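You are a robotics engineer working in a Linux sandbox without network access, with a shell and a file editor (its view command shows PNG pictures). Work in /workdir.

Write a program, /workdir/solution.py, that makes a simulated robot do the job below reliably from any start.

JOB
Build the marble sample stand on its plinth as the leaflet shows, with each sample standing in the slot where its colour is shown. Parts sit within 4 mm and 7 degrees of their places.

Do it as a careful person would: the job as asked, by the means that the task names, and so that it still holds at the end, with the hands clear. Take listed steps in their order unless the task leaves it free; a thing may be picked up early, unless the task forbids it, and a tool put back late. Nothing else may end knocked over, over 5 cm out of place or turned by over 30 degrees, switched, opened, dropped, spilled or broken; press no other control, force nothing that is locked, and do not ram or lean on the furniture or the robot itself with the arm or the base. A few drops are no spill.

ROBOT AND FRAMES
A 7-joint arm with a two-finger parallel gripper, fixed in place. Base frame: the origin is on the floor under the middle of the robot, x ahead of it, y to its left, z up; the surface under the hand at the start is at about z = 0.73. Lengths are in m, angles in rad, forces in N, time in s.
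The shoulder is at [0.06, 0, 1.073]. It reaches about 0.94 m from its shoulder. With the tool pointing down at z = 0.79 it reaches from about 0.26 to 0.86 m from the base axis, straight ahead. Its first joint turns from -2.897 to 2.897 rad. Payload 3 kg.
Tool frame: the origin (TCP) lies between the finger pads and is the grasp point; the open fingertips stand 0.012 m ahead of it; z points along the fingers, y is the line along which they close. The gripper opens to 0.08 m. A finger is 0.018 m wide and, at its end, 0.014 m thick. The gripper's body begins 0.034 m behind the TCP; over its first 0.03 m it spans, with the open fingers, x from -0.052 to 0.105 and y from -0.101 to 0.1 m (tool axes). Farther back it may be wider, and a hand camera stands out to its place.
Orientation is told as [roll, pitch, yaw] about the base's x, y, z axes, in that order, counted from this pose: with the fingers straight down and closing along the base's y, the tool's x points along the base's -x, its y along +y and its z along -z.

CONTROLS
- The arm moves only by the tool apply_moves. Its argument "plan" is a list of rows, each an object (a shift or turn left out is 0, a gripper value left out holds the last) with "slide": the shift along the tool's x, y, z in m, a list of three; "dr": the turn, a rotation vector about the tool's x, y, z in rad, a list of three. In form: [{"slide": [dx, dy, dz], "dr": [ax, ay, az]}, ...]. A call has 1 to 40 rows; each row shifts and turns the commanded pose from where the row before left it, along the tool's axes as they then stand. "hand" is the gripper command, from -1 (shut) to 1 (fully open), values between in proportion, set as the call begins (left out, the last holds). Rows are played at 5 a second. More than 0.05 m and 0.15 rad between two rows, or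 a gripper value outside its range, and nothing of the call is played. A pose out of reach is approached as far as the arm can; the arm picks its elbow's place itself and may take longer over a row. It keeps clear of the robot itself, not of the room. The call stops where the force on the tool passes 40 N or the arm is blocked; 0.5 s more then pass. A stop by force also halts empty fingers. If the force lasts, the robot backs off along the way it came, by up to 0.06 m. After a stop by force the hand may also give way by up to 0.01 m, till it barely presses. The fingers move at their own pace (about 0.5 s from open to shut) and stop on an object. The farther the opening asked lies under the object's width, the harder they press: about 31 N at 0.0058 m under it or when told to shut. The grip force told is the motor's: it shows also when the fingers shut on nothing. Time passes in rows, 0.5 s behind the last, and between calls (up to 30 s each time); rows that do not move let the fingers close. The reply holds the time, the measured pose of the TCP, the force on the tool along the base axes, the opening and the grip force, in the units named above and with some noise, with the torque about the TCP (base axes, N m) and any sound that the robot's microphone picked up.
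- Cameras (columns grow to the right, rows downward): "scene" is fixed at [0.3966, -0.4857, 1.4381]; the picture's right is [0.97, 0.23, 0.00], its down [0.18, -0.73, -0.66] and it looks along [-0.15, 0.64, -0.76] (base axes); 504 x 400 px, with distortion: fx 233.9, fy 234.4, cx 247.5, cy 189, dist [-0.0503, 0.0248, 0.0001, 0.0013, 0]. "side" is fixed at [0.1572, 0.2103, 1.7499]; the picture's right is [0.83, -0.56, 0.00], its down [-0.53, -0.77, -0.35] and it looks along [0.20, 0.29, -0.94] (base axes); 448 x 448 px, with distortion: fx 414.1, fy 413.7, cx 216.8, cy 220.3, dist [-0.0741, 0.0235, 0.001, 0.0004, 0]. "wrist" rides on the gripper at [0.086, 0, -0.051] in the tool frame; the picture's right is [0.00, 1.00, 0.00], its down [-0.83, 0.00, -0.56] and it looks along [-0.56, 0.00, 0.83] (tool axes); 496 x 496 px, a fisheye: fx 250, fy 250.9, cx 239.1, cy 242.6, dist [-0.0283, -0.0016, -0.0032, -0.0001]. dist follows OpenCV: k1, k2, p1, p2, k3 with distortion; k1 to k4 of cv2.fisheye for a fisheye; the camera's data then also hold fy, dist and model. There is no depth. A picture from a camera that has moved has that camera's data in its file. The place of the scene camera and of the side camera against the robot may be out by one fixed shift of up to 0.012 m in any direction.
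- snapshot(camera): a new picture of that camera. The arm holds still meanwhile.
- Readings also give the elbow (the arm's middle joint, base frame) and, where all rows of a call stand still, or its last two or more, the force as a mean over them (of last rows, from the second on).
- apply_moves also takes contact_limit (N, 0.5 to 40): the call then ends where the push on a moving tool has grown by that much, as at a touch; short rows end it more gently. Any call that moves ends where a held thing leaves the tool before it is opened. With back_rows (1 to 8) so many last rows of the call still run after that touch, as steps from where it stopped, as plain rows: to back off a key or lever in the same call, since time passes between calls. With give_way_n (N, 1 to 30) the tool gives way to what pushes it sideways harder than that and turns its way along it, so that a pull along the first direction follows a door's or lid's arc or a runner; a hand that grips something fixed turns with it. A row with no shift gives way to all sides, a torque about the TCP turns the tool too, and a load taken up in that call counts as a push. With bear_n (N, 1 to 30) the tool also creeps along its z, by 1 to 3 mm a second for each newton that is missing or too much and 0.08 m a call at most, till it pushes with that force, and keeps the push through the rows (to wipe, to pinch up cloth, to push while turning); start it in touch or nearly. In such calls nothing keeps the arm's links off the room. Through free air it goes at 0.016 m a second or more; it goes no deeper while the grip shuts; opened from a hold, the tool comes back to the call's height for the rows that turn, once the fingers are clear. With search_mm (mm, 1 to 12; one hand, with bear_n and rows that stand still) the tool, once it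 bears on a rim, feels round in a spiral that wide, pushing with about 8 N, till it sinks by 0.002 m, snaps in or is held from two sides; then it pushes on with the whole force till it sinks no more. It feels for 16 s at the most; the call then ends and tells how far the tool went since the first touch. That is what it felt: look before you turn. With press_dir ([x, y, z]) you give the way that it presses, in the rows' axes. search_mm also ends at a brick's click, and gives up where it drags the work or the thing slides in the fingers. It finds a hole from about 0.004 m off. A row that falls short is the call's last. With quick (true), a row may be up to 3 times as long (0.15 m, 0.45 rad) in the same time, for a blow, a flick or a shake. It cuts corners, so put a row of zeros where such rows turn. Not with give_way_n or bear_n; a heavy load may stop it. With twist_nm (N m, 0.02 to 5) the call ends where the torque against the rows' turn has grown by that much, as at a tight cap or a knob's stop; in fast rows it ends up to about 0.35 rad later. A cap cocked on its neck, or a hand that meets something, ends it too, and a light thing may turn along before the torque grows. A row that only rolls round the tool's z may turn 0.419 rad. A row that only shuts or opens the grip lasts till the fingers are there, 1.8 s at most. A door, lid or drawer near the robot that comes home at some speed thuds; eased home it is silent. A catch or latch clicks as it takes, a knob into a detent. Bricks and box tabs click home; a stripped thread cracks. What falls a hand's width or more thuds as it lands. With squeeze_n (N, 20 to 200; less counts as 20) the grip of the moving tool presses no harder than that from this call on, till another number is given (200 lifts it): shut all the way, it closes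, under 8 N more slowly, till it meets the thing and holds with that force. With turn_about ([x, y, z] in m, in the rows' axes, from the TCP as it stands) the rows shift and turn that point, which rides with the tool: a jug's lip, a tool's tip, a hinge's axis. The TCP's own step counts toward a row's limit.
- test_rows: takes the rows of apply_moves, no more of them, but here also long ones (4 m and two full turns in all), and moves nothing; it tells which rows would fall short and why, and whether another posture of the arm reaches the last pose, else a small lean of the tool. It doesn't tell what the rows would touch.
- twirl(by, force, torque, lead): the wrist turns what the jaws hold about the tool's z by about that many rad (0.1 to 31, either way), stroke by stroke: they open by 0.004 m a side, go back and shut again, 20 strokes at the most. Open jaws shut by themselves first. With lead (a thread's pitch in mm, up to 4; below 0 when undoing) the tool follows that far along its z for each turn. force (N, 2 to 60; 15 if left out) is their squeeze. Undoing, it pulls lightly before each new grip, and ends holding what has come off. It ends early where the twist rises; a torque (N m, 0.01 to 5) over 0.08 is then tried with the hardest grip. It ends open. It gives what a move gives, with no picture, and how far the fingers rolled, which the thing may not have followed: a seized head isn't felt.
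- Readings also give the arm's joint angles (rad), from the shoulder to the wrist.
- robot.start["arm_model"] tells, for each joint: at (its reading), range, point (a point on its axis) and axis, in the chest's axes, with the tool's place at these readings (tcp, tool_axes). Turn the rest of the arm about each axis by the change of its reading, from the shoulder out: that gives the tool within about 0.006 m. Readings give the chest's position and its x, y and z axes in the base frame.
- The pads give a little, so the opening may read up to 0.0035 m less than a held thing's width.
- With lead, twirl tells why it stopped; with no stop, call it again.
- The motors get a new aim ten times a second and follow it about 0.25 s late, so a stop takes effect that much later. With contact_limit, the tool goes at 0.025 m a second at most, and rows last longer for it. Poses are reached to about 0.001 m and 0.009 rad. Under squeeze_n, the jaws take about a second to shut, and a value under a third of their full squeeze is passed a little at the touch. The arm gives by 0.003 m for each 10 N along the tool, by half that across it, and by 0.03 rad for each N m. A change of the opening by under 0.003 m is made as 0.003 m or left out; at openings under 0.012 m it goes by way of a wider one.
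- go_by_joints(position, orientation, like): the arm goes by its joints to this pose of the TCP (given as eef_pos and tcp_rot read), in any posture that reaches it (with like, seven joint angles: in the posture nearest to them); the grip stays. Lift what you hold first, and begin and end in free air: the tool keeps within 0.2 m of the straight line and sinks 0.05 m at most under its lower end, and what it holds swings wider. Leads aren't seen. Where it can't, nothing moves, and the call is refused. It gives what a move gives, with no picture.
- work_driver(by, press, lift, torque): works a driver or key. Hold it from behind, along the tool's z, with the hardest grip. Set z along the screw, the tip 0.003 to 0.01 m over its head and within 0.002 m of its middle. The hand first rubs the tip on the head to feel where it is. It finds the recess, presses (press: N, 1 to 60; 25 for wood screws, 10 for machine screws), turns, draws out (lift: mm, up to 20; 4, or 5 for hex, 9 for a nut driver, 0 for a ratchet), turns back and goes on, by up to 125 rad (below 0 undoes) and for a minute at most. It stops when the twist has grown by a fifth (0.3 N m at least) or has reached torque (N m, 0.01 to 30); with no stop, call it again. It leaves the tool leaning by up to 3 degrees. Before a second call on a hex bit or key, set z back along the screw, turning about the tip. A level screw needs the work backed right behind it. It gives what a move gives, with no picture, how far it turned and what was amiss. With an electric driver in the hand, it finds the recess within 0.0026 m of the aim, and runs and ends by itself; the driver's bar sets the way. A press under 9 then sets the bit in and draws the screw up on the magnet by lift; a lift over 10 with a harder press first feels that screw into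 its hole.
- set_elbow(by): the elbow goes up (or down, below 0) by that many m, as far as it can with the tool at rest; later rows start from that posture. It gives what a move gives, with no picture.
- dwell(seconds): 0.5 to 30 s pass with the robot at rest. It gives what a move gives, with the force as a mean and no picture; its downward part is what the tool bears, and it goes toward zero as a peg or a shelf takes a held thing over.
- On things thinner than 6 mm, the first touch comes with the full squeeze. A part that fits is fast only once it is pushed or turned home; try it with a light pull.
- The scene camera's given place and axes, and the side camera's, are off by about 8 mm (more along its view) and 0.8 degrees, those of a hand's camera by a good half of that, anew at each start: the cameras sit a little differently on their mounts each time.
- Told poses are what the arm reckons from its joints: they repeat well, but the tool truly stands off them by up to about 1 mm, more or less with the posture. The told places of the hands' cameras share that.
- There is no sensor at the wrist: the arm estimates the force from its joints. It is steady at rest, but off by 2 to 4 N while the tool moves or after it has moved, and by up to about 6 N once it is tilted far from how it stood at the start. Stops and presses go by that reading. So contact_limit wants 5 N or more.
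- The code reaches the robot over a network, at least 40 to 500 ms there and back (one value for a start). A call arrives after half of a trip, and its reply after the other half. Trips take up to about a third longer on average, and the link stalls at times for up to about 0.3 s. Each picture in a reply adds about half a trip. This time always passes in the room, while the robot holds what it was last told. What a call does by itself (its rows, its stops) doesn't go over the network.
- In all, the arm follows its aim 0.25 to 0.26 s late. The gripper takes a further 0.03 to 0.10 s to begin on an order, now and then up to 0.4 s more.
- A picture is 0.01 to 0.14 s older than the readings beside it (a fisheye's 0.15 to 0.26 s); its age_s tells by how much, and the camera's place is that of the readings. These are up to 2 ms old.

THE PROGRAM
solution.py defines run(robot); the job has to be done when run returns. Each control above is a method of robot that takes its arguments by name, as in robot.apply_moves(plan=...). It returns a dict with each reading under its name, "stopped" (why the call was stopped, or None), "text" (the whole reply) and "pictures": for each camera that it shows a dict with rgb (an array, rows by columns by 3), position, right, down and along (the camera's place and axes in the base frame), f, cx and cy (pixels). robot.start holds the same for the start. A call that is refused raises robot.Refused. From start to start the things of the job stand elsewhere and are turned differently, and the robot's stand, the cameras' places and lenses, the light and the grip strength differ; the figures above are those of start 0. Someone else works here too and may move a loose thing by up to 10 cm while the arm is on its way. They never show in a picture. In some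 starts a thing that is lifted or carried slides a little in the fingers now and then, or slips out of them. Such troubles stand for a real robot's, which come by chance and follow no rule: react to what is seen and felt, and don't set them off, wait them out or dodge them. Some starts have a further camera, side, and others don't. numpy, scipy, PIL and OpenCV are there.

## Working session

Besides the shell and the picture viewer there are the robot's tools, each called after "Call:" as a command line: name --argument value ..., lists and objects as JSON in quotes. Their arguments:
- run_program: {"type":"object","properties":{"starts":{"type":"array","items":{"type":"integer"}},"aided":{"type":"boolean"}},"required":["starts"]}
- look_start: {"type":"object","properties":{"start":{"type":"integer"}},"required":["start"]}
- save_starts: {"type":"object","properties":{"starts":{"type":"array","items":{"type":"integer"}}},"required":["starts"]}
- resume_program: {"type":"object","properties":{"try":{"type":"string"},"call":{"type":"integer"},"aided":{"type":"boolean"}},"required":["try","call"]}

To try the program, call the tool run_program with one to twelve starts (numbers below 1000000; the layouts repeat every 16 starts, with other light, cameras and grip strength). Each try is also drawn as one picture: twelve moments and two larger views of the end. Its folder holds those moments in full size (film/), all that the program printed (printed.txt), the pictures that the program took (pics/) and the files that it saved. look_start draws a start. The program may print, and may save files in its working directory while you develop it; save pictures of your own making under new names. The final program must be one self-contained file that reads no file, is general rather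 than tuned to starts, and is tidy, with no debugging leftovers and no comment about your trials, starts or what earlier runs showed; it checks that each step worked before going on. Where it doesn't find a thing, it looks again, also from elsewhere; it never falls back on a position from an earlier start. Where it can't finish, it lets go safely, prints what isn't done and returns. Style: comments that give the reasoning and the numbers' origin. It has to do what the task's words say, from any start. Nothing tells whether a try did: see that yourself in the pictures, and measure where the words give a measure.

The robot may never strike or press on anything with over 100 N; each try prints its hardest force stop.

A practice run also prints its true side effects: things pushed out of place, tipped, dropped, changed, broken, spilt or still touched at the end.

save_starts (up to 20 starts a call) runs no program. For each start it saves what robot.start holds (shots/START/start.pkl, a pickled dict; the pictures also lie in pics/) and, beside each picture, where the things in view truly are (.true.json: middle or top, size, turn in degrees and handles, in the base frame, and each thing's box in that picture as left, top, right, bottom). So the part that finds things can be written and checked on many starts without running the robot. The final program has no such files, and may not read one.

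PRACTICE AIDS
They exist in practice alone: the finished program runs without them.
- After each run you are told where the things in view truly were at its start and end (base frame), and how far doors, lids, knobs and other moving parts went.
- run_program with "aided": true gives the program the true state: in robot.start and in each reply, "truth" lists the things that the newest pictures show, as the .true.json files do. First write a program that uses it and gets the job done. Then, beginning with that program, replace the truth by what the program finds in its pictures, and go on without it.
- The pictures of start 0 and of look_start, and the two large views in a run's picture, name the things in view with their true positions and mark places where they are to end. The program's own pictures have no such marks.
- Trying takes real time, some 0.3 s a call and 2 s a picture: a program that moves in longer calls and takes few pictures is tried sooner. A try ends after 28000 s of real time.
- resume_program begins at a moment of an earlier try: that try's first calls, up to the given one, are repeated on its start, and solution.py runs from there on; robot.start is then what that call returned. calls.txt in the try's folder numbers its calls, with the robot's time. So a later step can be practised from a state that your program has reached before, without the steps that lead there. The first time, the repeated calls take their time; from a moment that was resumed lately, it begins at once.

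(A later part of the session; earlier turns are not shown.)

```bash
cd /workdir && cat src/e_arm.py src/f_plan.py
```

```text
SHOULDER = np.array([0.06, 0.0, 1.073])
STILL = {"slide": [0.0, 0.0, 0.0]}


def tool_at(x=0.0, y=0.0, z=0.0, yaw=0.0, tilt=0.0, lean=0.0):
    """A tool pose in a part's frame (mm, degrees). With no yaw the camera is at the part's front.

    Tilt is about the line along which the fingers close, and lowers the camera; lean is across it.
    """
    return (shift(x * MM, y * MM, z * MM) @ turn(Z * (90 + yaw) * DEG) @ turn(X * lean * DEG)
            @ turn(-Y * tilt * DEG) @ DOWN)


def looking_at(x, y, z, away, yaw=0.0, slant=20.0):
    """The tool pose that shows a point of a part's frame from `away` mm, `slant` off the vertical.

    With the tool upright, the part of the picture that the hand leaves free is centred at 20 degrees.
    """
    pose = tool_at(yaw=yaw, tilt=slant - 20)
    ray = apply(turn(Z * yaw * DEG) @ turn(X * slant * DEG), -Z)
    return shift(*(np.array([x, y, z]) - away * ray) * MM - apply(pose, MOUNT[:3, 3])) @ pose


def over(tool, height):
    """A tool pose raised in the plane between the fingers, so that they pass a leaning part."""
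    up = Z - tool[2, 1] * tool[:3, 1]
    return shift(*up * height / up[2]) @ tool


def wrist(pose):
    """How far the wrist is from the shoulder for a pose of the tool, and the last two joints' angles.

    By the arm's model the wrist lies 0.21 m behind the TCP and 0.088 m off the tool's axis. The
    elbow is up, 0.327 m from the shoulder and 0.393 m from the wrist, 0.21 rad off the forearm.
    """
    shoulder = apply(inv(pose), SHOULDER)
    angle = np.arctan2(shoulder[1], shoulder[0])
    out = apply(pose, np.array([0.088 * np.cos(angle), 0.088 * np.sin(angle), -0.21])) - SHOULDER
    stretch, level_out = np.linalg.norm(out), np.linalg.norm(out[:2])
    forearm = (np.arctan2(-out[2], level_out) + 0.21
               + np.arccos(np.clip((stretch ** 2 + 0.393 ** 2 - 0.327 ** 2) / 0.786 / stretch, -1, 1)))
    bend = np.arctan2(-pose[2, 2], pose[:2, 2] @ out[:2] / level_out) - forearm
    return stretch, bend, wrap(np.pi / 4 - angle) - np.pi / 4


def reachable(pose, reach=0.70):
    """The stretched arm gives 0.719 m. The wrist bends to -0.57 and turns from -3.65 to 2.08 rad."""
    stretch, bend, angle = wrist(pose)
    return (0.2 < stretch < reach and bend > -0.5 and -3.5 < angle < 1.95
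            and np.linalg.norm(pose[:2, 3] - SHOULDER[:2]) > 0.24)


def between(a, b, spacing=0.045, swing=0.13):
    """Poses from a to b in a straight line, turning the way round that the last joint allows."""
    def split(pose):
        x, y, z, w = Rotation.from_matrix((pose @ DOWN)[:3, :3]).as_quat()
        bearing = np.arctan2(*(pose[1::-1, 3] - SHOULDER[1::-1])) + np.pi / 4
        yaw = bearing + wrap(2 * np.arctan2(z, w) - bearing)
        return np.r_[pose[:3, 3], as_six(turn(-Z * yaw) @ pose @ DOWN)[3:], yaw]

    first, change = split(a), split(b) - split(a)
    count = int(np.ceil(max(np.linalg.norm(change[:3]) / spacing,
                            (np.linalg.norm(change[3:6]) + abs(change[6])) / swing, 1e-6)))
    sevens = first + change * np.linspace(0, 1, count + 1)[1:, None]
    return [shift(*s[:3]) @ turn(Z * s[6]) @ turn(s[3:6]) @ DOWN for s in sevens]


class Arm:
    """Moves the tool to poses in the base frame and takes pictures with the wrist camera."""

    def __init__(self, robot):
        self.robot = robot
        self.mount, self.mount_error = MOUNT, np.eye(4)
        # The told places of tool and camera disagree by up to 1 mm, though they are one body.
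        # All is measured with the camera, so the tool's pose is counted from the camera's.
        self.to_camera = np.eye(4)
        self.take(robot.start)
        self.aim, self.landings = self.reading, 0

    def take(self, reply):
        turned = np.eye(4)
        turned[:3, :3] = Rotation.from_euler("xyz", reply["tcp_rot"]).as_matrix()
        self.reading = shift(*reply["eef_pos"]) @ turned @ DOWN
        self.width, self.force = reply["grip_width"], np.array(reply["ft_force"])
        self.stopped = reply["stopped"]

    @property
    def pose(self):
        return self.reading @ self.to_camera

    @property
    def target(self):
        return self.aim @ self.to_camera

    def look(self, picture=None):
        picture = picture or self.robot.snapshot(camera="wrist")["pictures"]["wrist"]
        view = View(picture, self.width, self.mount_error, self.mount)
        self.to_camera = inv(self.reading) @ view.hand
        return view

    def play(self, poses, rest=0, **options):
        """Runs through poses, one a row, and then rests for some rows. False if it was stopped."""
        rows, begin = [], self.aim
        for pose in poses:
            pose = pose @ inv(self.to_camera)
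            six = as_six(inv(self.aim) @ pose)
            rows.append({"slide": six[:3].tolist(), "dr": six[3:].tolist()})
            self.aim = pose
        rows += [STILL] * rest
        for first in range(0, len(rows), 40):
            self.take(self.robot.apply_moves(plan=rows[first:first + 40], **options))
            if self.stopped:
                break
        # Rows add to the commanded pose, which is never told. After a long way or a stop, the
        # reading is the best guess of it; over short ways the readings' scatter is averaged out.
        far = np.linalg.norm(as_six(inv(begin) @ self.aim) * [1, 1, 1, 0.2, 0.2, 0.2]) > 0.03
        self.landings = 0 if far or self.stopped else min(self.landings + 1, 2)
        self.miss = as_six(inv(self.aim) @ self.reading)
        self.aim = step(as_six(self.aim @ step(self.miss / (self.landings + 1))))
        return not self.stopped

    def line(self, targets, **pace):
        poses = [self.target]
        for target in targets:
            # The arm follows 0.25 s late, so a pause at each corner keeps it from being cut.
            poses += [poses[-1]] * (len(poses) > 1) + between(poses[-1], target, **pace)
        return poses[1:]

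    def go(self, *targets, rest=2, spacing=0.045, **options):
        """Goes through free air."""
        if not self.play(self.line(targets, spacing=spacing), rest, **options):
            raise Trouble(f"the arm was stopped on its way ({self.stopped})")
        if np.linalg.norm(self.miss[:3]) > 6 * MM or np.linalg.norm(self.miss[3:]) > 3 * DEG:
            raise Trouble("the arm fell short of its aim")

    def settle(self, target):
        """Goes to a pose close by. Joints at rest stick, so all are set moving by a small detour."""
        detour = shift(2 * MM, 2 * MM, 5 * MM) @ target @ turn(np.full(3, 0.015))
        if not self.play(self.line([detour, target]), 4):
            raise Trouble(f"the arm was stopped on its way ({self.stopped})")

    def feel(self, *legs, limit=7.0):
        """Creeps through (pose, metres a row) legs until something is touched. True if it was."""
        poses = [self.target]
        for target, spacing in legs:
            poses += between(poses[-1], target, spacing, 10 * spacing)
        return not self.play(poses[1:], contact_limit=limit)

    def search(self):
        """Feels for a hole within 3 mm of the rim that the load rests on, and presses it down."""
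        self.take(self.robot.apply_moves(plan=[STILL] * 2, bear_n=8, search_mm=3,
                                         press_dir=(-self.reading[2, :3]).tolist()))
        self.aim, self.landings = self.reading, 0

    def open(self, width):
        self.play([], 1, hand=float(np.clip(width / 0.04 - 1, -1, 1)))


class Part:
    """A thing on the table.

    looks: the test for its colour.  base: the holder or plinth that it stands in, if any.
    seats: for a part of the stand, the things that carry it there, each with its place on them.
    lost: whether its pose is only the last one known.
    """

    def __init__(self, name, shape, pose, looks, base=None):
        self.name, self.shape, self.pose, self.looks, self.base = name, shape, pose, looks, base
        self.seats, self.lost, self.failed_grips = [], False, []
        self.home = (base, inv(base.pose) @ pose) if base else None

    def middle(self):
        return apply(self.pose, self.shape.centre)

    def goal(self):
        """Its place in the stand: in one seat, or across two."""
        places = [host.pose @ seat for host, seat in self.seats]
        if len(places) == 1:
            return places[0]
        left, right = (place[:3, 3] for place in places)
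        across = right - left
        return (shift(*(left + right) / 2) @ turn(Z * np.arctan2(across[1], across[0]))
                @ turn(-Y * np.arcsin(across[2] / np.linalg.norm(across))))

    def misses(self, pose):
        """How far the corners of its foot are from their places, along the stand's axes."""
        return apply(inv(self.goal()) @ pose, CORNERS[self.shape]) - CORNERS[self.shape]

    def seated(self, pose):
        """Whether it sits in its place, with some of the 4 mm allowed to spare."""
        return np.linalg.norm(self.misses(pose), axis=1).max() < 3.2 * MM


def posed(parts):
    return [(part.shape, part.pose) for part in parts]


# How far each part sinks from the first touch of its seat to the floor.
SINK = {CHEEK: CHEEK_DEPTH * MM, SAMPLE: SAMPLE_DEPTH * MM, RAIL: (12 + RAIL_NOTCH) * MM,
        HEADER: (174 - FORK[1] + HEADER_NOTCH) * MM}
# The poses, counted from its place, through which a part goes in. The first is 3 mm over the rim.
# A cheek is seen end on, which tells least where it is along its slot. So its heel goes in first,
# 2.5 mm short of the slot's end, is pushed back to that end, and then its toe is lowered.
HEEL_DOWN = shift(y=56 * MM) @ turn(-X * 3 * DEG) @ shift(y=-56 * MM)
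WAYS_IN = {shape: [shift(z=sink + 3 * MM)] for shape, sink in SINK.items()}
WAYS_IN[CHEEK] = [shift(0, y * MM, (CHEEK_DEPTH + z) * MM) @ lean for y, z, lean in (
    (-2.5, 3, HEEL_DOWN), (-2.5, -3, HEEL_DOWN), (1.5, -3, HEEL_DOWN), (1.2, -4, HERE))]
# The far end of a rail or the header is hidden by the hand. So it is laid on the back rims of its
# seats and drawn forward under light pressure: each end drops in as it comes over its seat.
NOTCH = {RAIL: RAIL_NOTCH * MM, HEADER: HEADER_NOTCH * MM}
SWEEP = ((0, 2), (1.5, 1.5), (1.5, -1.2), (-2, -2.5), (1, -3.5), (0, -4.5))
WAYS_IN.update({shape: WAYS_IN[shape] + [shift(0, y * MM, SINK[shape] - notch + z * MM)
                                         for y, z in SWEEP] for shape, notch in NOTCH.items()})
# The corners that must pass the rims of the seat.
CORNERS = {CHEEK: lattice([-6, 6], [-56, 56], [0]) * MM,
           SAMPLE: lattice([-25, 25], [-6, 6], [0]) * MM,
           RAIL: lattice([-CHEEK_X, CHEEK_X], [0], [-24]) * MM,
           HEADER: lattice([-CHEEK_X, CHEEK_X], [0], [0]) * MM}


def resting(shape, *turns):
    """Poses of a shape laid over the origin: upright, and turned by (axis, degrees) from that."""
    poses = [turn(axis * degrees * DEG) @ shift(*-shape.centre) for axis, degrees in ((X, 0), *turns)]
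    return [raised(pose, -apply(pose, shape.skin)[:, 2].min()) for pose in poses]


# The ways in which a part can rest. One grip turns each into an earlier one.
ABOUT_X, ABOUT_Y = ((X, 90), (X, -90)), ((Y, 90), (Y, -90))
RESTS = {SAMPLE: resting(SAMPLE, *ABOUT_X), CHEEK: resting(CHEEK, *ABOUT_Y),
         RAIL: resting(RAIL, *ABOUT_Y, *ABOUT_X, (X, 180)),
         HEADER: resting(HEADER, *ABOUT_Y, *ABOUT_X)}
# The turns that leave a part's outline the same.
HALF_TURN = turn(Z * np.pi)
TWINS = {CHEEK: [HERE], HEADER: [HERE, HALF_TURN], RAIL: [HERE, HALF_TURN],
         SAMPLE: [shift(*SAMPLE.centre) @ flip @ turn(Y * angle) @ shift(*-SAMPLE.centre)
                  for flip in (HERE, HALF_TURN) for angle in all_round(360, 90)]}


class Grip:
    """One way to hold a part; figures in mm and degrees.

    tool: the tool's pose in the part's frame.  width: the part's thickness between the pads.
    cost: lower is better.  spare: the room beside each pad as the fingers come down.
    rock: how the part is tipped in its holder's play as it is taken.
    short: how far over the floor of its seat it is let go.
    """

    def __init__(self, tool, width, cost, spare=6.0, rock=0.0, short=0.0):
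        self.tool, self.width, self.cost = tool, width * MM, cost
        self.short, self.opening = short * MM, (width + 2 * spare) * MM
        self.rock = shift(z=6 * MM) @ turn(X * rock * DEG) @ shift(z=-6 * MM)
        self.taking = self.rock @ tool
        self.release = self.width + 6 * MM


def tip_depth(tilt):
    """How far the lowest corner of a fingertip, 18 mm wide and 12 mm ahead, lies under the TCP."""
    return 12 * np.cos(tilt * DEG) + 9 * abs(np.sin(tilt * DEG))


def cheek_grips():
    # By its faces at the upper step, near its centre of mass, tilted to pass in front of the post.
    return [Grip(tool_at(0, y, z, tilt=tilt), 12, (abs(tilt - 30) + abs(y - 2) + z - 70) / 10)
            for tilt in (25, 30, 35, 40, 45) for y in (2, -4) for z in (70, 76)]


def rail_grips():
    # Across its width, with the fingertips 4 mm off the table.
    return [Grip(tool_at(x, 0, tip_depth(tilt) - 20, yaw, tilt), 28,
                 abs(x) / 20 + abs(tilt) / 8 + (6 - spare) / 2, spare)
            for x in (0, -15, 15, -31, 31, -50, 50, -70, 70) for yaw in (-90, 90)
            for tilt in (0, 12, -12, 24, -24) for spare in (6, 3)]


def header_grips():
    # By its faces. Held nearer to the camera's end, that end shows in the picture. It can be
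    # tipped by up to 7 degrees in the rack, which keeps the hand off what stands behind it.
    return [Grip(tool_at(side * x, 0, z, side * 90, tilt), 6,
                 abs(x - 45) / 25 + abs(tilt) / 15 + rock / 3 + (z - 36) / 6, rock=rock)
            for side in (1, -1) for x in (45, 65, 80, 25, 0, -25, -45, -65, -80) for z in (36, 42)
            for tilt in (0, 10, 15, 20, 30, -15, -30) for rock in (0, 3, 6)]


def sample_grips():
    # By its narrow sides. A finger doesn't fit between two samples in the stand, so the last of a
    # row is held by its top 7 mm and let go in the slot, with the fingers just over its neighbours.
    grips = []
    for tilt in (0, 10, 20, 25, 30, 35, 40):
        ahead = np.clip(12 * np.sin(tilt * DEG) - 9 * np.cos(tilt * DEG), -3, 3) if tilt else 0
        for depth, short in ((20, 0), (15, 0), (7, 8.3)):
            tool = tool_at(0, -ahead * bool(short), 50 + tip_depth(tilt) - depth, 0, tilt)
            cost = short + tilt / 10 if short else abs(tilt - 10) / 15 + (20 - depth) / 5
            grips.append(Grip(tool, 50, cost, 5, short=short))
    return grips


# The grips that put a part into the stand.
GRIPS = {CHEEK: cheek_grips(), RAIL: rail_grips(), HEADER: header_grips(), SAMPLE: sample_grips()}
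# Where else a part can be pinched: the axis that the fingers close along, its width there, and
# spots in its middle plane, those near its centre of mass first.
RAIL_SPOTS = lattice([0, -31, 31, -62, 62, -88, 88], [0], [-12])
PINCHES = {
    SAMPLE: [(Y, 12, lattice([0, -12, 12], [0], [37, 25, 13])),
             (X, 50, lattice([0], [0], [25, 33, 41, 12])), (Z, 50, lattice([0, -13, 13], [0], [25]))],
    CHEEK: [(X, 12, [(0, 10, 68), (0, -35, 28), (0, 0, 15), (0, 40, 15), (0, 46, 140)]),
            (Y, 64.5, [(0, 23.75, 68)]), (Y, 20, [(0, 46, 110), (0, 46, 140)])],
    RAIL: [(Y, 28, RAIL_SPOTS), (Z, 24, RAIL_SPOTS)],
    HEADER: [(Y, 6, lattice([0, -45, 45, -88, 88], [0], [34, 12])),
             (Z, 46, lattice([0, -45, 45, -88, 88], [0], [23]))]}


def pinches(shape, pose):
    """Grips on a part in any pose, to move it to a better place. The fingertips pass a spot by
    10 mm if there is room, and a hand tilted by about 45 degrees can give it a quarter turn."""
    grips = []
    for axis, width, spots in PINCHES[shape]:
        for closing in (pose[:3, :3] @ axis, pose[:3, :3] @ -axis):
            if abs(closing[2]) > 0.65:
                continue
            down = (closing[2] * closing - Z) / np.sqrt(1 - closing[2] ** 2)
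            hand = np.eye(4)
            hand[:3, :3] = np.c_[np.cross(closing, down), closing, down]
            for k, spot in enumerate(np.array(spots) * MM):
                hand[:3, 3] = apply(pose, spot)
                for tilt, past, spare in lattice([0, -20, 20, -40, 40, -45, 45, -50, 50],
                                                 [10, 4.5, 2], [6, 3]):
                    tool = hand @ shift(z=(past - tip_depth(tilt)) * MM) @ turn(Y * tilt * DEG)
                    cost = k / 5 + abs(tilt) / 20 + (10 - past) / 3 + (6 - spare) / 2
                    grips.append(Grip(inv(pose) @ tool, width, cost + 3 * abs(closing[2]), spare))
    return grips


BODY_SKIN = skin(np.r_[HAND_BODY, HAND_CAMERA], 6 * MM)
LIFT = 0.04     # the hand comes down this far to take a part, and goes up as far on leaving it


def strain(tool):
    """A cost for poses near the limits of the arm; infinite beyond them."""
    if tool[2, 2] > -0.5 or not (reachable(tool, 0.713) and reachable(over(tool, LIFT), 0.713)):
        return np.inf
    stretch, bend, angle = wrist(tool)
    return ((max(stretch - 0.66, 0) / 0.02) ** 2 + max(0.27 - stretch, 0) / 0.02 + max(-bend, 0) * 4
            + max(abs(angle + np.pi / 4) - 2.2, 0) * 2)


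class Space:
    """The room that the table and some things, given as (shape, pose), leave for the hand."""

    def __init__(self, things, table):
        self.things, self.table = things, table

    def gap(self, points):
        """The least distance of points from anything; 0.03 m is as good as any more."""
        least = min(0.03, points[:, 2].min() - self.table)
        for shape, pose in self.things:
            local = apply(inv(pose), points)
            local = local[((local > shape.bounds[:, 0] - 0.03)
                           & (local < shape.bounds[:, 1] + 0.03)).all(1)]
            if len(local):
                least = min(least, distance(shape.solids, local).min())
        return least

    def room(self, tool, opening, load=None):
        """How near the hand, and what it holds, comes to things. Fingers may come nearer."""
        body = BODY_SKIN if load is None else np.r_[BODY_SKIN, load]
        return min(self.gap(apply(tool, body)),
                   self.gap(apply(tool, skin(fingers(opening), 5 * MM))) + 3.5 * MM)

    def admits(self, tool, opening, shape, pose):
        """Whether the open hand can come straight down to tool, round a part."""
        space = Space(self.things + [(shape, pose)], self.table)
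        return all(space.room(over(tool, up), opening) > 4 * MM for up in (0, 0.015, LIFT))

    def route(self, start, target, opening, load=None):
        """Up, across and down to target, 15 mm clear of things and no higher than need be."""
        def free(a, b, need):
            return all(reachable(pose, 0.715) and self.room(pose, opening, load) > need
                       for pose in between(a, b, 0.02, 0.1))

        ends = [self.room(end, opening, load) for end in (start, target)]
        if ends[0] < 3 * MM and reachable(raised(start, 0.02), 0.715):
            # In or close to a seat, nothing may move sideways.
            return [raised(start, 0.02)] + self.route(raised(start, 0.02), target, opening, load)
        if ends[0] > 15 * MM and free(start, target, 15 * MM):
            return [target]
        ends = [np.clip(end - MM, MM, 4 * MM) for end in ends]
        top = max(start[2, 3], target[2, 3])
        # At the edge of its reach the arm can't rise without drawing in.
        for up, back in sorted(lattice(np.arange(0, 0.25, 0.03), [0, 0.04, 0.08, 0.14]), key=sum):
            via = []
            for end in (start, target):
                inward = np.r_[SHOULDER[:2] - end[:2, 3], 0]
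                via.append(shift(*inward / np.linalg.norm(inward) * back)
                           @ raised(end, top + up - end[2, 3]))
            if (free(via[0], via[0], 15 * MM) and free(via[0], via[1], 15 * MM)
                    and free(start, via[0], ends[0]) and free(via[1], target, ends[1])):
                return via + [target]
        raise Trouble("there is no free way for the hand")

    def moves(self, part, poses, grips, places):
        """Yields (pose, grip, place) for the ways to bring a part to a place, best first.

        The places are all the same way up. Several poses are twins of one another.
        """
        def effort(grip, place):
            return strain(raised(place, grip.short) @ grip.tool)

        options = []
        for grip in grips:
            if places and (places[0] @ grip.tool)[2, 2] < -0.5:
                cost = grip.cost + (effort(grip, places[0]) if len(places) == 1 else 0)
                failed = sum(np.allclose(g.tool, grip.tool, atol=0.02) for g in part.failed_grips)
                options += [(cost + failed + strain(pose @ grip.taking), pose, grip) for pose in poses]
        for cost, pose, grip in sorted(options, key=lambda option: option[0]):
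            if cost < np.inf and self.admits(pose @ grip.taking, grip.opening, part.shape,
                                             pose @ grip.rock):
                for place in sorted(places, key=lambda place: effort(grip, place)):
                    if effort(grip, place) < np.inf and self.admits(
                            raised(place, grip.short) @ grip.tool, grip.release, part.shape, place):
                        yield pose, grip, place
```

```bash
cd /workdir && cat src/g_bench.py
```

```text
# Views in the plinth's frame, as arguments of looking_at. The first three show the whole bench;
# the next five ring the plinth for the calibration; the rest are for what has not been found.
OVERVIEWS = [(0, 0, 0, 440, 0, 28), (-280, 30, 0, 440, 10, 28), (280, -40, 0, 440, -20, 28)]
RING = [(0, 0, 0, 300, -75, 15), (0, 0, 0, 280, -30, 40), (0, -60, 0, 260, 0, 8),
        (0, 0, 0, 280, 30, 40), (0, 0, 0, 300, 75, 15)]
FURTHER = [(300, 60, 0, 380, 10, 35), (250, -150, 0, 380, -50, 10), (0, 120, 0, 400, 0, 40),
           (-330, 0, 0, 380, 40, 25), (-150, -150, 0, 400, 0, 10)]
# Views round a spot: distance, yaw and slant. The first three that can be reached are used.
AROUND = [(320, 0, 30), (320, 70, 28), (320, -70, 28), (320, 0, 5), (340, 35, 40), (340, -35, 40),
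          (400, 0, 45)]
INSPECTION = [(0, 0, 70, 300, 0, 42), (0, 0, 70, 300, -40, 35), (0, 0, 70, 300, 40, 35),
              (0, 0, 70, 280, 0, 15)]


class Bench:
    """What stands on the table: finds it all, and keeps track of it."""

    def __init__(self, arm):
        self.arm, self.table = arm, 0.73
        self.plinth, self.holder, self.things, self.parts = None, None, [], []
        self.hold = None

    def others(self, *but):
        """The things on the table, without the one in the hand."""
        return [t for t in self.things if t not in but and not (self.hold and t is self.hold.part)]

    def standing(self, *but):
        return posed(self.others(*but))

    def space(self, *but):
        return Space(self.standing(*but), self.table)

    def group(self, base):
        return [base] + [thing for thing in self.things if thing.base is base]

    def look(self, picture=None):
        view = self.arm.look(picture)
        ahead = view.camera[:3, 3] + 0.2 * view.camera[:3, 2]
        view.table = table_tone(view, np.r_[ahead[:2], self.table])
        return view

    def look_from(self, spots, frame):
        """Takes pictures from over all that the kit holds: its tallest part stands 0.18 m high."""
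        views = []
        for pose in (frame @ looking_at(*spot) for spot in spots):
            if reachable(pose):
                self.arm.go(pose, rest=3)
                views.append(self.look())
        return views

    def find_plinth(self, picture):
        """Finds the plinth roughly: from where the hand starts, or else from both sides of that."""
        start, body = self.arm.pose, [(PLINTH, HERE)]
        probes = pattern(body, GREEN_STONE)
        for swing in (0, 25, -25, 50, -50):
            if swing:
                self.arm.go(turn(Z * swing * DEG) @ raised(start, 0.08), rest=3)
            view = self.look(None if swing else picture)
            middle = np.r_[self.arm.pose[:2, 3], self.table + 22 * MM]
            # Only the slots tell its front from its back.
            fits = [Fit([view], placed(body, pose), pose, loose(20, 8, 0.01, 5),
                        span=loose(20, 0, 0, 6))
                    for _, guess in candidates([view], middle, 0.6, probes, all_round(180, 6), 2)
                    for pose in (guess, guess @ turn(Z * np.pi))]
            note("plinth", [round(fit.support, 2) for fit in fits])
            best = max(fits, key=lambda fit: fit.support, default=None)
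            if best and best.support > 0.75:
                return raised(level(best.pose), middle[2] - best.pose[2, 3])
        raise Trouble("the plinth was not found")

    def find_kit(self, views):
        """The rack, the cheeks' holder, the leaflet and both rails."""
        def fits(name, body, probes, height, yaws, need, count=1):
            middle = np.r_[self.plinth.pose[:2, 3], self.table + height * MM]
            poses = []
            for fit in find(views, body, probes, middle, 0.65, yaws + heading(self.plinth.pose)):
                note("kit", name, fit.score, fit.support, fit.merit, six(fit.pose))
                taken = Space([(body[0][0], pose) for pose in poses], 0)
                if fit.merit > need and taken.gap(apply(fit.pose, body[0][0].core)) > 0:
                    poses.append(fit.pose)
            if len(poses) < count:
                raise Trouble(f"the {name} was not found")
            return poses[:count]

        # Rack, holder and leaflet are set out for whoever faces the plinth.
        facing = all_round(124, 4) - 60 * DEG
        rail = [(RAIL, HERE)]
        return (fits("rack", FULL_RACK, RACK_PATTERN, 18, facing, 0.45)
                + fits("cheeks' holder", FULL_HOLDER, pattern(FULL_HOLDER[1:], DARK_WOOD), 24,
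                       facing, 0.45)
                + fits("leaflet", [(LEAFLET, SHEET)], LEAFLET_PATTERN, 3, facing, 0.55)
                + fits("rail", rail, pattern(rail, PALE_WOOD), 24, all_round(180, 4), 0.6, 2))

    def survey(self, picture):
        rough = self.find_plinth(picture)
        views = self.look_from(OVERVIEWS, rough)
        self.arm.mount_error, pose = calibrate(views + self.look_from(RING, rough), rough)
        for view in views:
            view.camera = view.told @ self.arm.mount_error
        self.table = pose[2, 3] - 22 * MM
        self.plinth = Part("plinth", PLINTH, pose, GREEN_STONE)
        try:
            self.list_parts(views, *self.find_kit(views))
        except Trouble as trouble:
            print(f"Looking again, since {trouble}.")
            views = self.look_from(FURTHER + OVERVIEWS, pose)
            self.list_parts(views, *self.find_kit(views))

    def list_parts(self, views, rack, holder, leaflet, *rails):
        """Reads the leaflet's colours, and lists the parts in the order of the leaflet's steps."""
        rack, holder = Part("rack", RACK, rack, BARE), Part("holder", CHEEK_HOLDER, holder, BARE)
        leaflet = Part("leaflet", LEAFLET, leaflet @ SHEET, anything)
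        shown = [colour_at(views, apply(leaflet.pose, SWATCH + (x * MM, 0, z * MM)))
                 for x, z in SHOWN]
        found = [colour_at(views, apply(rack.pose @ inner, SAMPLE_TOP)) for inner in SAMPLES_HELD]
        order, margin = match_colours(shown, found)
        note("colours", order, margin)
        # The likest two of nine well-told colours differ by 0.15 on this scale.
        if margin < 0.04:
            raise Trouble("the samples' colours could not be told apart")

        cheeks, parts = [], []
        for name, side, inner in zip(("left cheek", "right cheek"), (-1, 1), CHEEKS_HELD):
            cheeks.append(Part(name, CHEEK, holder.pose @ inner, DARK_WOOD, holder))
            cheeks[-1].seats = [(self.plinth, shift(side * CHEEK_X * MM, CHEEK_Y * MM,
                                                    -CHEEK_DEPTH * MM))]
        # The rails go in before the header, which would stand in the hand's way.
        for name, pose, (y, floor) in zip(("front rail", "back rail"), rails, SEATS):
            parts.append(Part(name, RAIL, pose, PALE_WOOD))
            parts[-1].seats = [(cheek, shift(0, y * MM, (floor - RAIL_NOTCH + 24) * MM))
                               for cheek in cheeks]
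        parts.append(Part("header", HEADER, rack.pose @ HEADER_HELD, GREEN_PAINT, rack))
        parts[-1].seats = [(cheek, shift(0, FORK[0] * MM, (FORK[1] - HEADER_NOTCH) * MM))
                           for cheek in cheeks]
        # The outer samples of a row go first, while there is room for a finger on both sides.
        rows = (("front", self.plinth, FRONT_Y), ("middle", parts[0], 0), ("back", parts[1], 0))
        for row, (name, host, y) in enumerate(rows):
            for column, side in ((0, "left"), (2, "right"), (1, "centre")):
                k = order[3 * row + column]
                parts.append(Part(f"{side} sample of the {name} row", SAMPLE,
                                  rack.pose @ SAMPLES_HELD[k], like(found[k], (0.08, 0.08, 0.3)),
                                  rack))
                parts[-1].seats = [(host, shift((column - 1) * PITCH * MM, y * MM,
                                                -SAMPLE_DEPTH * MM))]
        self.holder, self.parts = holder, cheeks + parts
        self.things = [self.plinth, rack, holder, leaflet] + self.parts

    def follow(self, view, base, held=()):
        """Refits a base and all that stands in it as one body. False if it isn't where it was.

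        This also takes out the arm's own error of about 1 mm, which changes with its posture.
        """
        group = self.group(base)
        fit = Fit([view], posed(group), base.pose, loose(2, 1.5, 0.3, 0.7),
                  self.standing(*group) + list(held), loose(2.5, 1.5, 0, 0))
        note("follow", base.name, fit.six / loose(1, 1, 1, 1), fit.support, fit.merit, round(fit.count))
        if fit.merit < 0.4:
            return False
        for thing in group:
            thing.pose = fit.move @ thing.pose
        return True

    def relocate(self, view, base, held=()):
        """Looks for a base that has been moved, with all that stands in it."""
        group, frame = self.group(base), level(base.pose)
        body = [(thing.shape, inv(frame) @ thing.pose) for thing in group]
        probes = [probe for thing, member in zip(group, body) if thing.looks is not BARE
                  for probe in pattern([member], thing.looks)]
        yaws = heading(frame) + all_round(124, 4) - 60 * DEG
        fits = find([view], body, probes, frame[:3, 3], 0.15, yaws, held) if probes else []
        note("relocate", base.name, [(round(fit.merit, 2), six(fit.move)) for fit in fits[:2]])
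        if fits and fits[0].merit > 0.5:
            for thing in group:
                thing.pose = fits[0].move @ thing.pose

    def refit(self, views, part, pose, sigma, span=None, start=(0,) * 6, held=()):
        """Fits one part. sigma and span count about its middle, along and across the level."""
        flat = pose[:3, np.abs(pose[2, :2]).argmin()]
        frame = shift(*apply(pose, part.shape.centre)) @ turn(Z * np.arctan2(flat[1], flat[0]))
        fit = Fit(views, [(part.shape, pose)], frame, sigma, self.standing(part) + list(held), span,
                  start)
        fit.pose = fit.move @ pose
        note("refit", part.name, fit.six / loose(1, 1, 1, 1), fit.support, fit.merit, round(fit.count))
        return fit

    def colour_shows(self, view, part, pose):
        """How well the part's colour shows where it would be at pose, from 0 to 1."""
        points = apply(pose, part.shape.core)
        points = points[view.open_to(points, self.standing(part))]
        return part.looks(tones_at(view, points)).mean() if len(points) > 4 else 0

    def confirm(self, view, part):
        """Whether a part shows in its seat, by its edges and its colour. It may be stuck higher."""
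        fit = self.refit([view], part, part.goal(), loose(0.8, 3, 1, 0.7), loose(0, 4.5, 0, 0),
                         np.r_[3 * MM * Z, 0, 0, 0])
        colour = self.colour_shows(view, part, fit.pose)
        note("confirm", part.name, fit.merit, colour, part.misses(fit.pose).mean(0) * 1000)
        if fit.merit > 0.45 and colour > 0.2 and part.seated(fit.pose):
            self.seat(part, fit.pose)
            return True
        return False

    def seat(self, part, pose):
        """Notes a part as built in. It rests on its seat's floor, somewhere within the play."""
        x, y, _, _, _, yaw = as_six(inv(part.goal()) @ pose)
        part.pose = part.goal() @ shift(*np.clip([x, y], -MM, MM)) @ turn(Z * yaw)
        part.base, part.lost = self.plinth, False

    def spot(self, views, part, radius):
        """Looks for a lost part in any pose, within radius of the last one known. True if found."""
        clues = [Clues(view, part, self.others(part), self.table) for view in views]
        middle = np.r_[part.middle()[:2], self.table]
        guesses = [pose for _, pose in hunt(clues, part.shape, RESTS[part.shape], middle, radius)]
        home = part.home and part.home[0].pose @ part.home[1]
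        # Its colour hardly tells which side of a rail is up, nor which edge of the header.
        if part.shape in (RAIL, HEADER):
            centre = shift(*part.shape.centre)
            guesses = [pose @ centre @ turn(X * roll) @ inv(centre) for pose in guesses[:3]
                       for roll in all_round(360, 90 if part.shape is RAIL else 180)]
        best, found, space = 0.25, None, Space(self.standing(part), self.table)
        for guess in [part.pose] + [home] * bool(part.home) + guesses[:12]:
            fit = self.refit(views, part, guess, loose(5, 5, 4, 4), loose(3, 0, 0, 2))
            colour = np.mean([clue.at(apply(fit.pose, part.shape.core)[None], 1.5) for clue in clues])
            note("spot", part.name, fit.merit, colour, six(fit.pose), space.gap(apply(fit.pose, part.shape.skin)) * 1000) if fit.merit * colour > 0.1 else None
            # It has to rest on something.
            if fit.merit > 0.4 and space.gap(apply(fit.pose, part.shape.skin)) < 5 * MM:
                if fit.merit * np.sqrt(max(colour, 0)) > best:
                    best, found = fit.merit * np.sqrt(colour), fit.pose
        if found is None:
            return False
        # Of poses that look alike, it has the one that it takes the least turn to get into.
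        part.pose = max((found @ twin for twin in TWINS[part.shape]),
                        key=lambda pose: np.trace(inv(part.pose) @ pose))
        part.base, part.lost = None, False
        if part.seated(part.pose):
            self.seat(part, part.pose)
        elif part.home and np.abs(apply(inv(home) @ part.pose, CORNERS[part.shape])
                                  - CORNERS[part.shape]).max() < 3.5 * MM:
            part.pose, part.base = home, part.home[0]
        note("found", part.name, best, part.base and part.base.name, six(part.pose), part.middle() * 1000)
        return True

    def free_places(self, part, rest):
        """Places for a part on the table in front of the plinth, 30 mm clear of all else."""
        if part.shape is HEADER and abs(rest[2, 0]) > 0.9:
            # On its end the header stands only in a slot: those of the cheeks' holder are free.
            return [self.holder.pose @ slot @ turn(Z * yaw * DEG) @ rest
                    for slot in CHEEKS_HELD for yaw in (90, -90)]
        frame = raised(level(self.plinth.pose), self.table - self.plinth.pose[2, 3])
        space = Space(self.standing(part), 0)
        places = [frame @ shift(x * MM, y * MM) @ turn(Z * yaw) @ rest
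                  for y in (-170, -220) for x in (0, -100, 100, -200, 200)
                  for yaw in all_round(360, 45)]
        return [place for place in places if space.gap(apply(place, part.shape.skin)) >= 0.03]

    def moves(self, part, pose, ranks):
        """Yields (pose, grip, place, rank): into the stand (rank -1), then to the ranked rests."""
        space, shape = self.space(part), part.shape
        twins = [pose, pose @ HALF_TURN] if shape is RAIL else [pose]
        for move in space.moves(part, twins, GRIPS[shape], [part.goal()]):
            yield (*move, -1)
        grips = pinches(shape, pose) + GRIPS[shape] if ranks else []
        for rank, rest in enumerate(RESTS[shape][:ranks]):
            for move in islice(space.moves(part, [pose], grips, self.free_places(part, rest)), 24):
                yield (*move, rank)

    def plan(self, part):
        """The grip for a part, and a place on the table for it if it can't go straight in.

        A place will do only if the part can be brought on from there to a better way of resting.
        """
        for pose, grip, place, rank in self.moves(part, part.pose, len(RESTS[part.shape])):
            if rank < 0 or any(self.moves(part, place, rank)):
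                part.pose = pose
                return grip, None if rank < 0 else place
        raise Trouble("there is no room to grip it")
```

```bash
cd /workdir && cat src/h_job.py
```

```text
def in_plane(shift_x, shift_z, degrees):
    """A slide between the pads (mm), with a turn about the line along which they close."""
    return np.array([shift_x * MM, 0, shift_z * MM, 0, degrees * DEG, 0])


class Hold:
    """A part in the fingers. `pose` is where it was last seen in the tool frame."""

    # The pads centre a part and square it up. In their plane it is where it stood, which is
    # known better in height than along the table.
    SQUARED = np.array([0, 0.3 * MM, 0, 0.3 * DEG, 0, 0.3 * DEG])
    FIRM = SQUARED + in_plane(0.6, 0.4, 0.4)
    # Its weight and the rims that it meets push it up or down and turn it, but not sideways.
    SLID = SQUARED + in_plane(0.8, 10, 10)
    SLIDES = [in_plane(0, z, degrees) for z in (0, 5, 10, -5) for degrees in (0, -4, 4, -8, 8)]

    def __init__(self, part, grip, hand):
        self.part, self.grip = part, grip
        x, _, z, _, about_y, _ = as_six(inv(hand) @ part.pose @ grip.taking)
        self.pose = self.taken = shift(x, 0, z) @ turn(Y * about_y) @ inv(grip.tool)
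        self.level = turn(Y * np.arctan2(-hand[2, 0], -hand[2, 2]))
        self.merit = 0.7

    def load(self):
        return apply(self.pose, self.part.shape.skin)

    def posed(self, view):
        return [(self.part.shape, view.hand @ self.pose)]

    def fit(self, view, others, sigma, span=None, start=(0,) * 6):
        shape, pose = self.part.shape, view.hand @ self.taken
        points = apply(pose, shape.core)
        points = points[view.open_to(points, others)]
        if len(points) < 4:
            raise Trouble("it is hidden in the fingers")
        tint = np.median(tint_of(log_light(sample_image(view.light, view.pixels(points)))), 0)
        return Fit([view], [(shape, pose)], view.hand @ self.level, sigma, others, span, start, tint)

    def measure(self, view, others):
        """Sees where the part is in the fingers. It may have slid, or been turned by a rim."""
        near = self.fit(view, others, self.FIRM)
        far = self.fit(view, others, self.SLID, in_plane(1, 3, 2))
        if max(near.merit, far.merit) < self.merit - 0.12:
            far = best_fit(self.fit(view, others, self.SLID, in_plane(1, 3, 2), start)
                           for start in self.SLIDES)
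        note("hold", near.six / loose(1, 1, 1, 1), near.support, near.merit, round(near.count), "far", far.six[[0, 2, 4]] / [MM, MM, DEG], far.merit)
        if far.merit > near.merit + 0.15:
            self.taken = inv(view.hand) @ far.move @ view.hand @ self.taken
            near = self.fit(view, others, self.FIRM)
        if near.merit < 0.25:
            raise Trouble("it doesn't show in the fingers")
        self.pose, self.merit = inv(view.hand) @ near.move @ view.hand @ self.taken, near.merit


class Job:
    """Takes the parts one by one and puts them in, checking each step."""

    # After a part has met a rim, it is aimed to one side and the other (mm); the play is 1.5 mm.
    # A cheek or a sample doesn't tell on which side it was stopped, so x and y take turns.
    SIDESTEPS = (0, 0.7, -0.7, 1.4, -1.4, 0, 2.1, -2.1, 0)
    DODGES = ((0, 0), (0, 0.8), (0, -0.8), (0.7, 0), (-0.7, 0), (0, 1.6), (0, -1.6), (1.3, 0),
              (-1.3, 0))

    def __init__(self, robot):
        self.arm = Arm(robot)
        self.bench = Bench(self.arm)
        self.centred = False

    @property
    def hold(self):
        return self.bench.hold

    def travel(self, target, opening=None):
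        """Goes to target clear of things, and sets the fingers on the way if an opening is given."""
        load = self.hold and self.hold.load()
        way = self.bench.space().route(self.arm.pose, target, opening or self.arm.width, load)
        if opening and abs(opening - self.arm.width) > 2 * MM:
            if len(way) > 1:
                self.arm.go(way.pop(0), rest=0)
            self.arm.open(opening)
        self.arm.go(*way, rest=3)

    def views_from(self, poses):
        """Yields pictures from those of the poses that the hand can get to."""
        for pose in poses:
            load = self.hold and self.hold.load()
            if reachable(pose) and self.bench.space().room(pose, 0.08, load) > 15 * MM:
                self.travel(pose, None if self.hold else 0.08)
                yield self.bench.look()

    def views_of(self, point):
        """Yields pictures of a place on the table from several sides."""
        bearing = np.arctan2(*(point[1::-1] - SHOULDER[1::-1]))
        frame = shift(*point[:2], self.bench.table) @ turn(Z * (bearing - np.pi / 2))
        return self.views_from(frame @ looking_at(0, 0, 20, *spot) for spot in AROUND)

    def seek(self, part):
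        """Looks for a part that isn't where it should be: close by, and then all over the bench."""
        bench, views = self.bench, []
        for view in islice(self.views_of(part.middle()), 3):
            views.append(view)
            if part.base and not bench.follow(view, part.base):
                bench.relocate(view, part.base)
            if part.base is bench.plinth and bench.confirm(view, part):
                return
        if views and bench.spot(views, part, 0.25):
            return
        for spot in OVERVIEWS + FURTHER:
            # One far view gives a rough pose only, which close ones have to bear out.
            for view in self.views_from([bench.plinth.pose @ looking_at(*spot)]):
                last = part.pose
                if bench.spot([view], part, 1):
                    if bench.spot(list(islice(self.views_of(part.middle()), 3)), part, 0.1):
                        return
                    part.pose, part.base, part.lost = last, None, True
        raise Trouble("it can't be found")

    def take(self, part, grip):
        bench, arm = self.bench, self.arm
        self.travel(over(part.pose @ grip.taking, LIFT), grip.opening)
        view = bench.look()
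        # In a holder the part has only its play; seen with the holder, it is placed much better.
        if part.base and bench.follow(view, part.base):
            fit = bench.refit([view], part, part.pose, loose(0.4, 0.2, 0.2, 0.4))
        else:
            fit = bench.refit([view], part, part.pose, loose(3, 1.5, 0.3, 2), loose(4, 0, 0, 3))
        note("colour", bench.colour_shows(view, part, fit.pose))
        if fit.merit < (0.65 if part.shape is RAIL else 0.35):
            raise Trouble("it is not where it was")
        part.pose = fit.pose
        tool = part.pose @ grip.taking
        if arm.feel((over(tool, LIFT - 5 * MM), 2 * MM), (tool, 5 * MM), limit=10):
            raise Trouble("the hand met something on its way down")
        arm.play([tool], 2)
        note("at grip", six(inv(tool) @ arm.pose))
        hold = Hold(part, grip, arm.pose)
        arm.open(0)
        note("closed", arm.width * 1000, arm.force)
        # The pads give a little, so the opening may read up to 3.5 mm under the part's width.
        if not -4 * MM < arm.width - grip.width < 1.5 * MM:
            raise Trouble("the fingers did not close on it")
        bench.hold, part.base = hold, None
        # Out along its slot, which holds it by 18 mm at most.
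        if arm.feel((over(tool, 0.022), 3 * MM), limit=20):
            raise Trouble("it does not come up")
        arm.go(over(tool, 0.05), rest=1)

    def centre_on(self, view):
        """Learns from the first part held where the middle of the fingers is, across the picture."""
        fit = self.hold.fit(view, self.bench.standing(), Hold.FIRM + np.r_[3 * MM * Y, 0, 0, 0],
                            np.r_[3 * MM * Y, 0, 0, 0])
        note("centre", fit.six / loose(1, 1, 1, 1), fit.merit)
        if fit.merit > 0.6:
            aside = shift(y=fit.six[1])
            self.arm.mount, self.centred = inv(aside) @ self.arm.mount, True
            self.arm.to_camera, view.hand = self.arm.to_camera @ aside, view.hand @ aside

    def holding(self):
        return self.hold and self.arm.width > self.hold.grip.width - 4 * MM

    def see_hold(self):
        """Takes a picture, and sees in it where the part is in the fingers."""
        if not self.holding():
            raise Trouble("it has slipped out")
        view = self.bench.look()
        if not self.centred:
            self.centre_on(view)
        self.hold.measure(view, self.bench.standing())
        return view

    def sight(self, hosts=False):
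        """Sees the held part and the stand in one picture. Gives the part's pose."""
        bench, view = self.bench, self.see_hold()
        held = self.hold.posed(view)
        if not bench.follow(view, bench.plinth, held):
            return None
        # The parts that will carry it may have shifted in their own play.
        for host, _ in self.hold.part.seats * hosts:
            if host.base:
                fit = bench.refit([view], host, host.pose, loose(0.5, 0.05, 0.1, 0.3), held=held)
                if fit.merit > 0.55 and fit.count > 15:
                    host.pose = fit.pose
        return held[0][1]

    def come_over(self, part):
        """Brings the held part over its seat, and finds the stand again if that has been moved."""
        self.see_hold()
        for _ in range(2):
            self.travel(raised(part.goal(), SINK[part.shape] + 0.02) @ inv(self.hold.pose))
            if self.sight(hosts=True) is not None:
                return
            for view in islice(self.views_of(self.bench.plinth.middle()), 1):
                self.bench.relocate(view, self.bench.plinth, self.hold.posed(view))
        raise Trouble("the stand is not where it was")

    def line_up(self, part, hover):
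        """Holds the part at a pose counted from its place. Gives how much too high it ends up."""
        wanted = apply(hover, CORNERS[part.shape]) - CORNERS[part.shape]
        # The arm lands within about 0.3 mm, so a closer landing is waited for a few times only.
        for allowed in (0.45, 0.5, 0.6, 0.7, 0.8, 1.0, 1.5):
            self.arm.settle(part.goal() @ hover @ inv(self.hold.pose))
            pose = self.sight()
            if pose is not None:
                misses = part.misses(pose) - wanted
                note("off", misses.mean(0) * 1000, np.abs(misses[:, :2]).max(0) * 1000)
                if np.abs(misses[:, :2]).max() < allowed * MM:
                    return misses[:, 2].mean()
        raise Trouble("it can't be lined up with its seat")

    def lower(self, part, dodge, force):
        """One try at putting the held part in. Gives its corners' heights over the floor."""
        arm, dodge, short = self.arm, shift(*np.array(dodge) * MM), self.hold.grip.short
        hover, *way = [dodge @ pose for pose in WAYS_IN[part.shape]]
        too_high = self.line_up(part, hover)
        goal = part.goal()
        tool = inv(hover) @ inv(goal) @ arm.target
        # Aimed 2 mm past the floor, it is pressed home.
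        for k, pose in enumerate(way + [raised(dodge, short or -2 * MM)]):
            if arm.feel((goal @ raised(pose, -too_high) @ tool, 1.2 * MM), limit=force) and k == 0:
                break
        if part.shape is SAMPLE:
            if part.misses(arm.pose @ self.hold.pose)[:, 2].mean() > max(short + MM, 5 * MM):
                note("search")
                arm.search()
        # A part that rests on a rim by one end turns in the fingers and is hardly felt.
        pose = self.sight()
        return part.misses(arm.pose @ self.hold.pose if pose is None else pose)[:, 2]

    def put_in(self, part):
        short, stops = self.hold.grip.short, [0, 0]
        self.come_over(part)
        for attempt, dodge in enumerate(self.DODGES):
            if part.shape in NOTCH:
                dodge = [self.SIDESTEPS[n] for n in stops]
            heights = self.lower(part, dodge, 7 + attempt)
            note("down", part.name, bool(self.arm.stopped), heights * 1000, dodge, self.arm.force)
            if heights.max() < (short + 1.5 * MM if short else 3 * MM):
                break
            # In its seats but short by a notch's depth, a part has missed along its length.
            if part.shape in NOTCH:
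                stops[int(abs(heights.max() - SINK[part.shape] + NOTCH[part.shape]) < 3 * MM)] += 1
            self.arm.go(raised(self.arm.pose, SINK[part.shape] + 5 * MM - heights.min()),
                        spacing=5 * MM)
        else:
            raise Trouble("it does not go in")
        self.release(part.goal())
        part.base = self.bench.plinth
        view = self.bench.look()
        if not (self.bench.follow(view, part.base) and self.bench.confirm(view, part)):
            self.seek(part)

    def release(self, place):
        """Opens the fingers by 3 mm a side and draws them up."""
        hold, self.bench.hold = self.hold, None
        hold.part.pose, hold.part.lost = place, True
        self.arm.open(hold.grip.release)
        self.arm.go(over(self.arm.pose, LIFT + 5 * MM), spacing=0.015)

    def set_down(self, place):
        """Puts the held part down. It may have slid, so the table is felt for."""
        arm, tool = self.arm, place @ inv(self.hold.pose)
        self.travel(raised(tool, 0.03))
        if not self.holding():
            raise Trouble("it has slipped out")
        arm.feel((raised(tool, 0.012), 3 * MM), (raised(tool, -5 * MM), 1.2 * MM), limit=8)
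        note("set down", (arm.pose[2, 3] - tool[2, 3]) * 1000, bool(arm.stopped))
        if arm.pose[2, 3] > tool[2, 3] + 0.01:
            arm.go(raised(tool, 0.04), spacing=0.01)
            raise Trouble("something lies where it was to be put down")
        self.release(place)

    def let_go(self):
        """Frees the hand after a trouble: what it still holds is put down on the table."""
        arm, bench, hold = self.arm, self.bench, self.hold
        if self.holding():
            # It may sit in a slot, and not as was thought, so it first goes straight up.
            if bench.space().room(arm.pose, arm.width, hold.load()) < 15 * MM:
                arm.feel((over(arm.pose, 0.05), 4 * MM), limit=20)
            space, part, to_tool = bench.space(), hold.part, inv(hold.pose)
            places = (place for rest in RESTS[part.shape] for place in bench.free_places(part, rest)
                      if strain(place @ to_tool) < 2
                      and space.admits(place @ to_tool, hold.grip.release, part.shape, place))
            for place in islice(places, 0, 24, 8):
                with suppress(Trouble):
                    return self.set_down(place)
        if self.holding():
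            arm.feel((raised(arm.pose, bench.table - arm.pose[2, 3]), 2 * MM), limit=8)
            return self.release(arm.pose @ hold.pose)
        if hold:
            # It has fallen from the hand.
            pose, bench.hold = arm.pose @ hold.pose, None
            hold.part.pose = raised(pose, bench.table - apply(pose, hold.part.shape.skin)[:, 2].min())
        if bench.space().room(arm.pose, arm.width) < 10 * MM:
            arm.open(arm.width + 6 * MM)
            arm.go(over(arm.pose, LIFT), spacing=0.015)

    def build(self, part):
        """Brings one part into the stand, whatever has become of it. False if that fails."""
        bench, troubles = self.bench, 0
        for _ in range(12):
            grip = None
            try:
                if part.lost:
                    self.seek(part)
                if part.base is bench.plinth:
                    return True
                if any(host is part for other in bench.group(bench.plinth) for host, _ in other.seats):
                    raise Trouble("it is out of place, but other parts stand on it")
                grip, place = bench.plan(part)
                note("grip", part.name, grip.cost, six(grip.tool @ DOWN), six(grip.rock)[3], grip.short * 1000, np.array(wrist(part.pose @ grip.taking)), place is not None and six(place))
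                self.take(part, grip)
                if place is None:
                    self.put_in(part)
                else:
                    self.set_down(place)
            except Trouble as trouble:
                print(f"The {part.name}: {trouble}.")
                note("TROUBLE", part.name, trouble, (self.arm.stopped or "")[:60], self.arm.width * 1000)
                with suppress(Trouble):
                    self.let_go()
                part.lost = True
                part.failed_grips += [grip] if grip else []
                # With no grip to try, one more look is all that can help.
                troubles += grip is None
                if troubles == 2:
                    break
        return False

    def inspect(self):
        """Looks at the stand from the front and both sides. Parts not seen in it count as lost."""
        bench = self.bench
        doubtful = [part for part in bench.parts if part.base is bench.plinth]
        for view in self.views_from(bench.plinth.pose @ looking_at(*spot) for spot in INSPECTION):
            if not bench.follow(view, bench.plinth):
                bench.relocate(view, bench.plinth)
            doubtful = [part for part in doubtful if not bench.confirm(view, part)]
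            if not doubtful:
                break
        for part in doubtful:
            part.lost = True

    def missing(self):
        return [part for part in self.bench.parts if part.lost or part.base is not self.bench.plinth]

    def do(self, picture):
        self.bench.survey(picture)
        for _ in range(3):
            # A sample that can't be got at may be easier once the others have left the rack.
            for part in self.missing():
                if not self.build(part) and part.shape is not SAMPLE:
                    raise Trouble(f"the {part.name} could not be put in")
            self.inspect()
            if not self.missing():
                return
        raise Trouble("not all of the parts could be put in")


def run(robot):
    job = Job(robot)
    try:
        job.do(robot.start["pictures"]["wrist"])
        print("The stand is built, and every part was seen in its place.")
    except (Trouble, robot.Refused) as trouble:
        with suppress(Trouble, robot.Refused):
            job.let_go()
        left = ", ".join(part.name for part in job.missing()) or "all of the parts"
        print(f"Stopped, since {trouble}. Not in place: {left}.")
```

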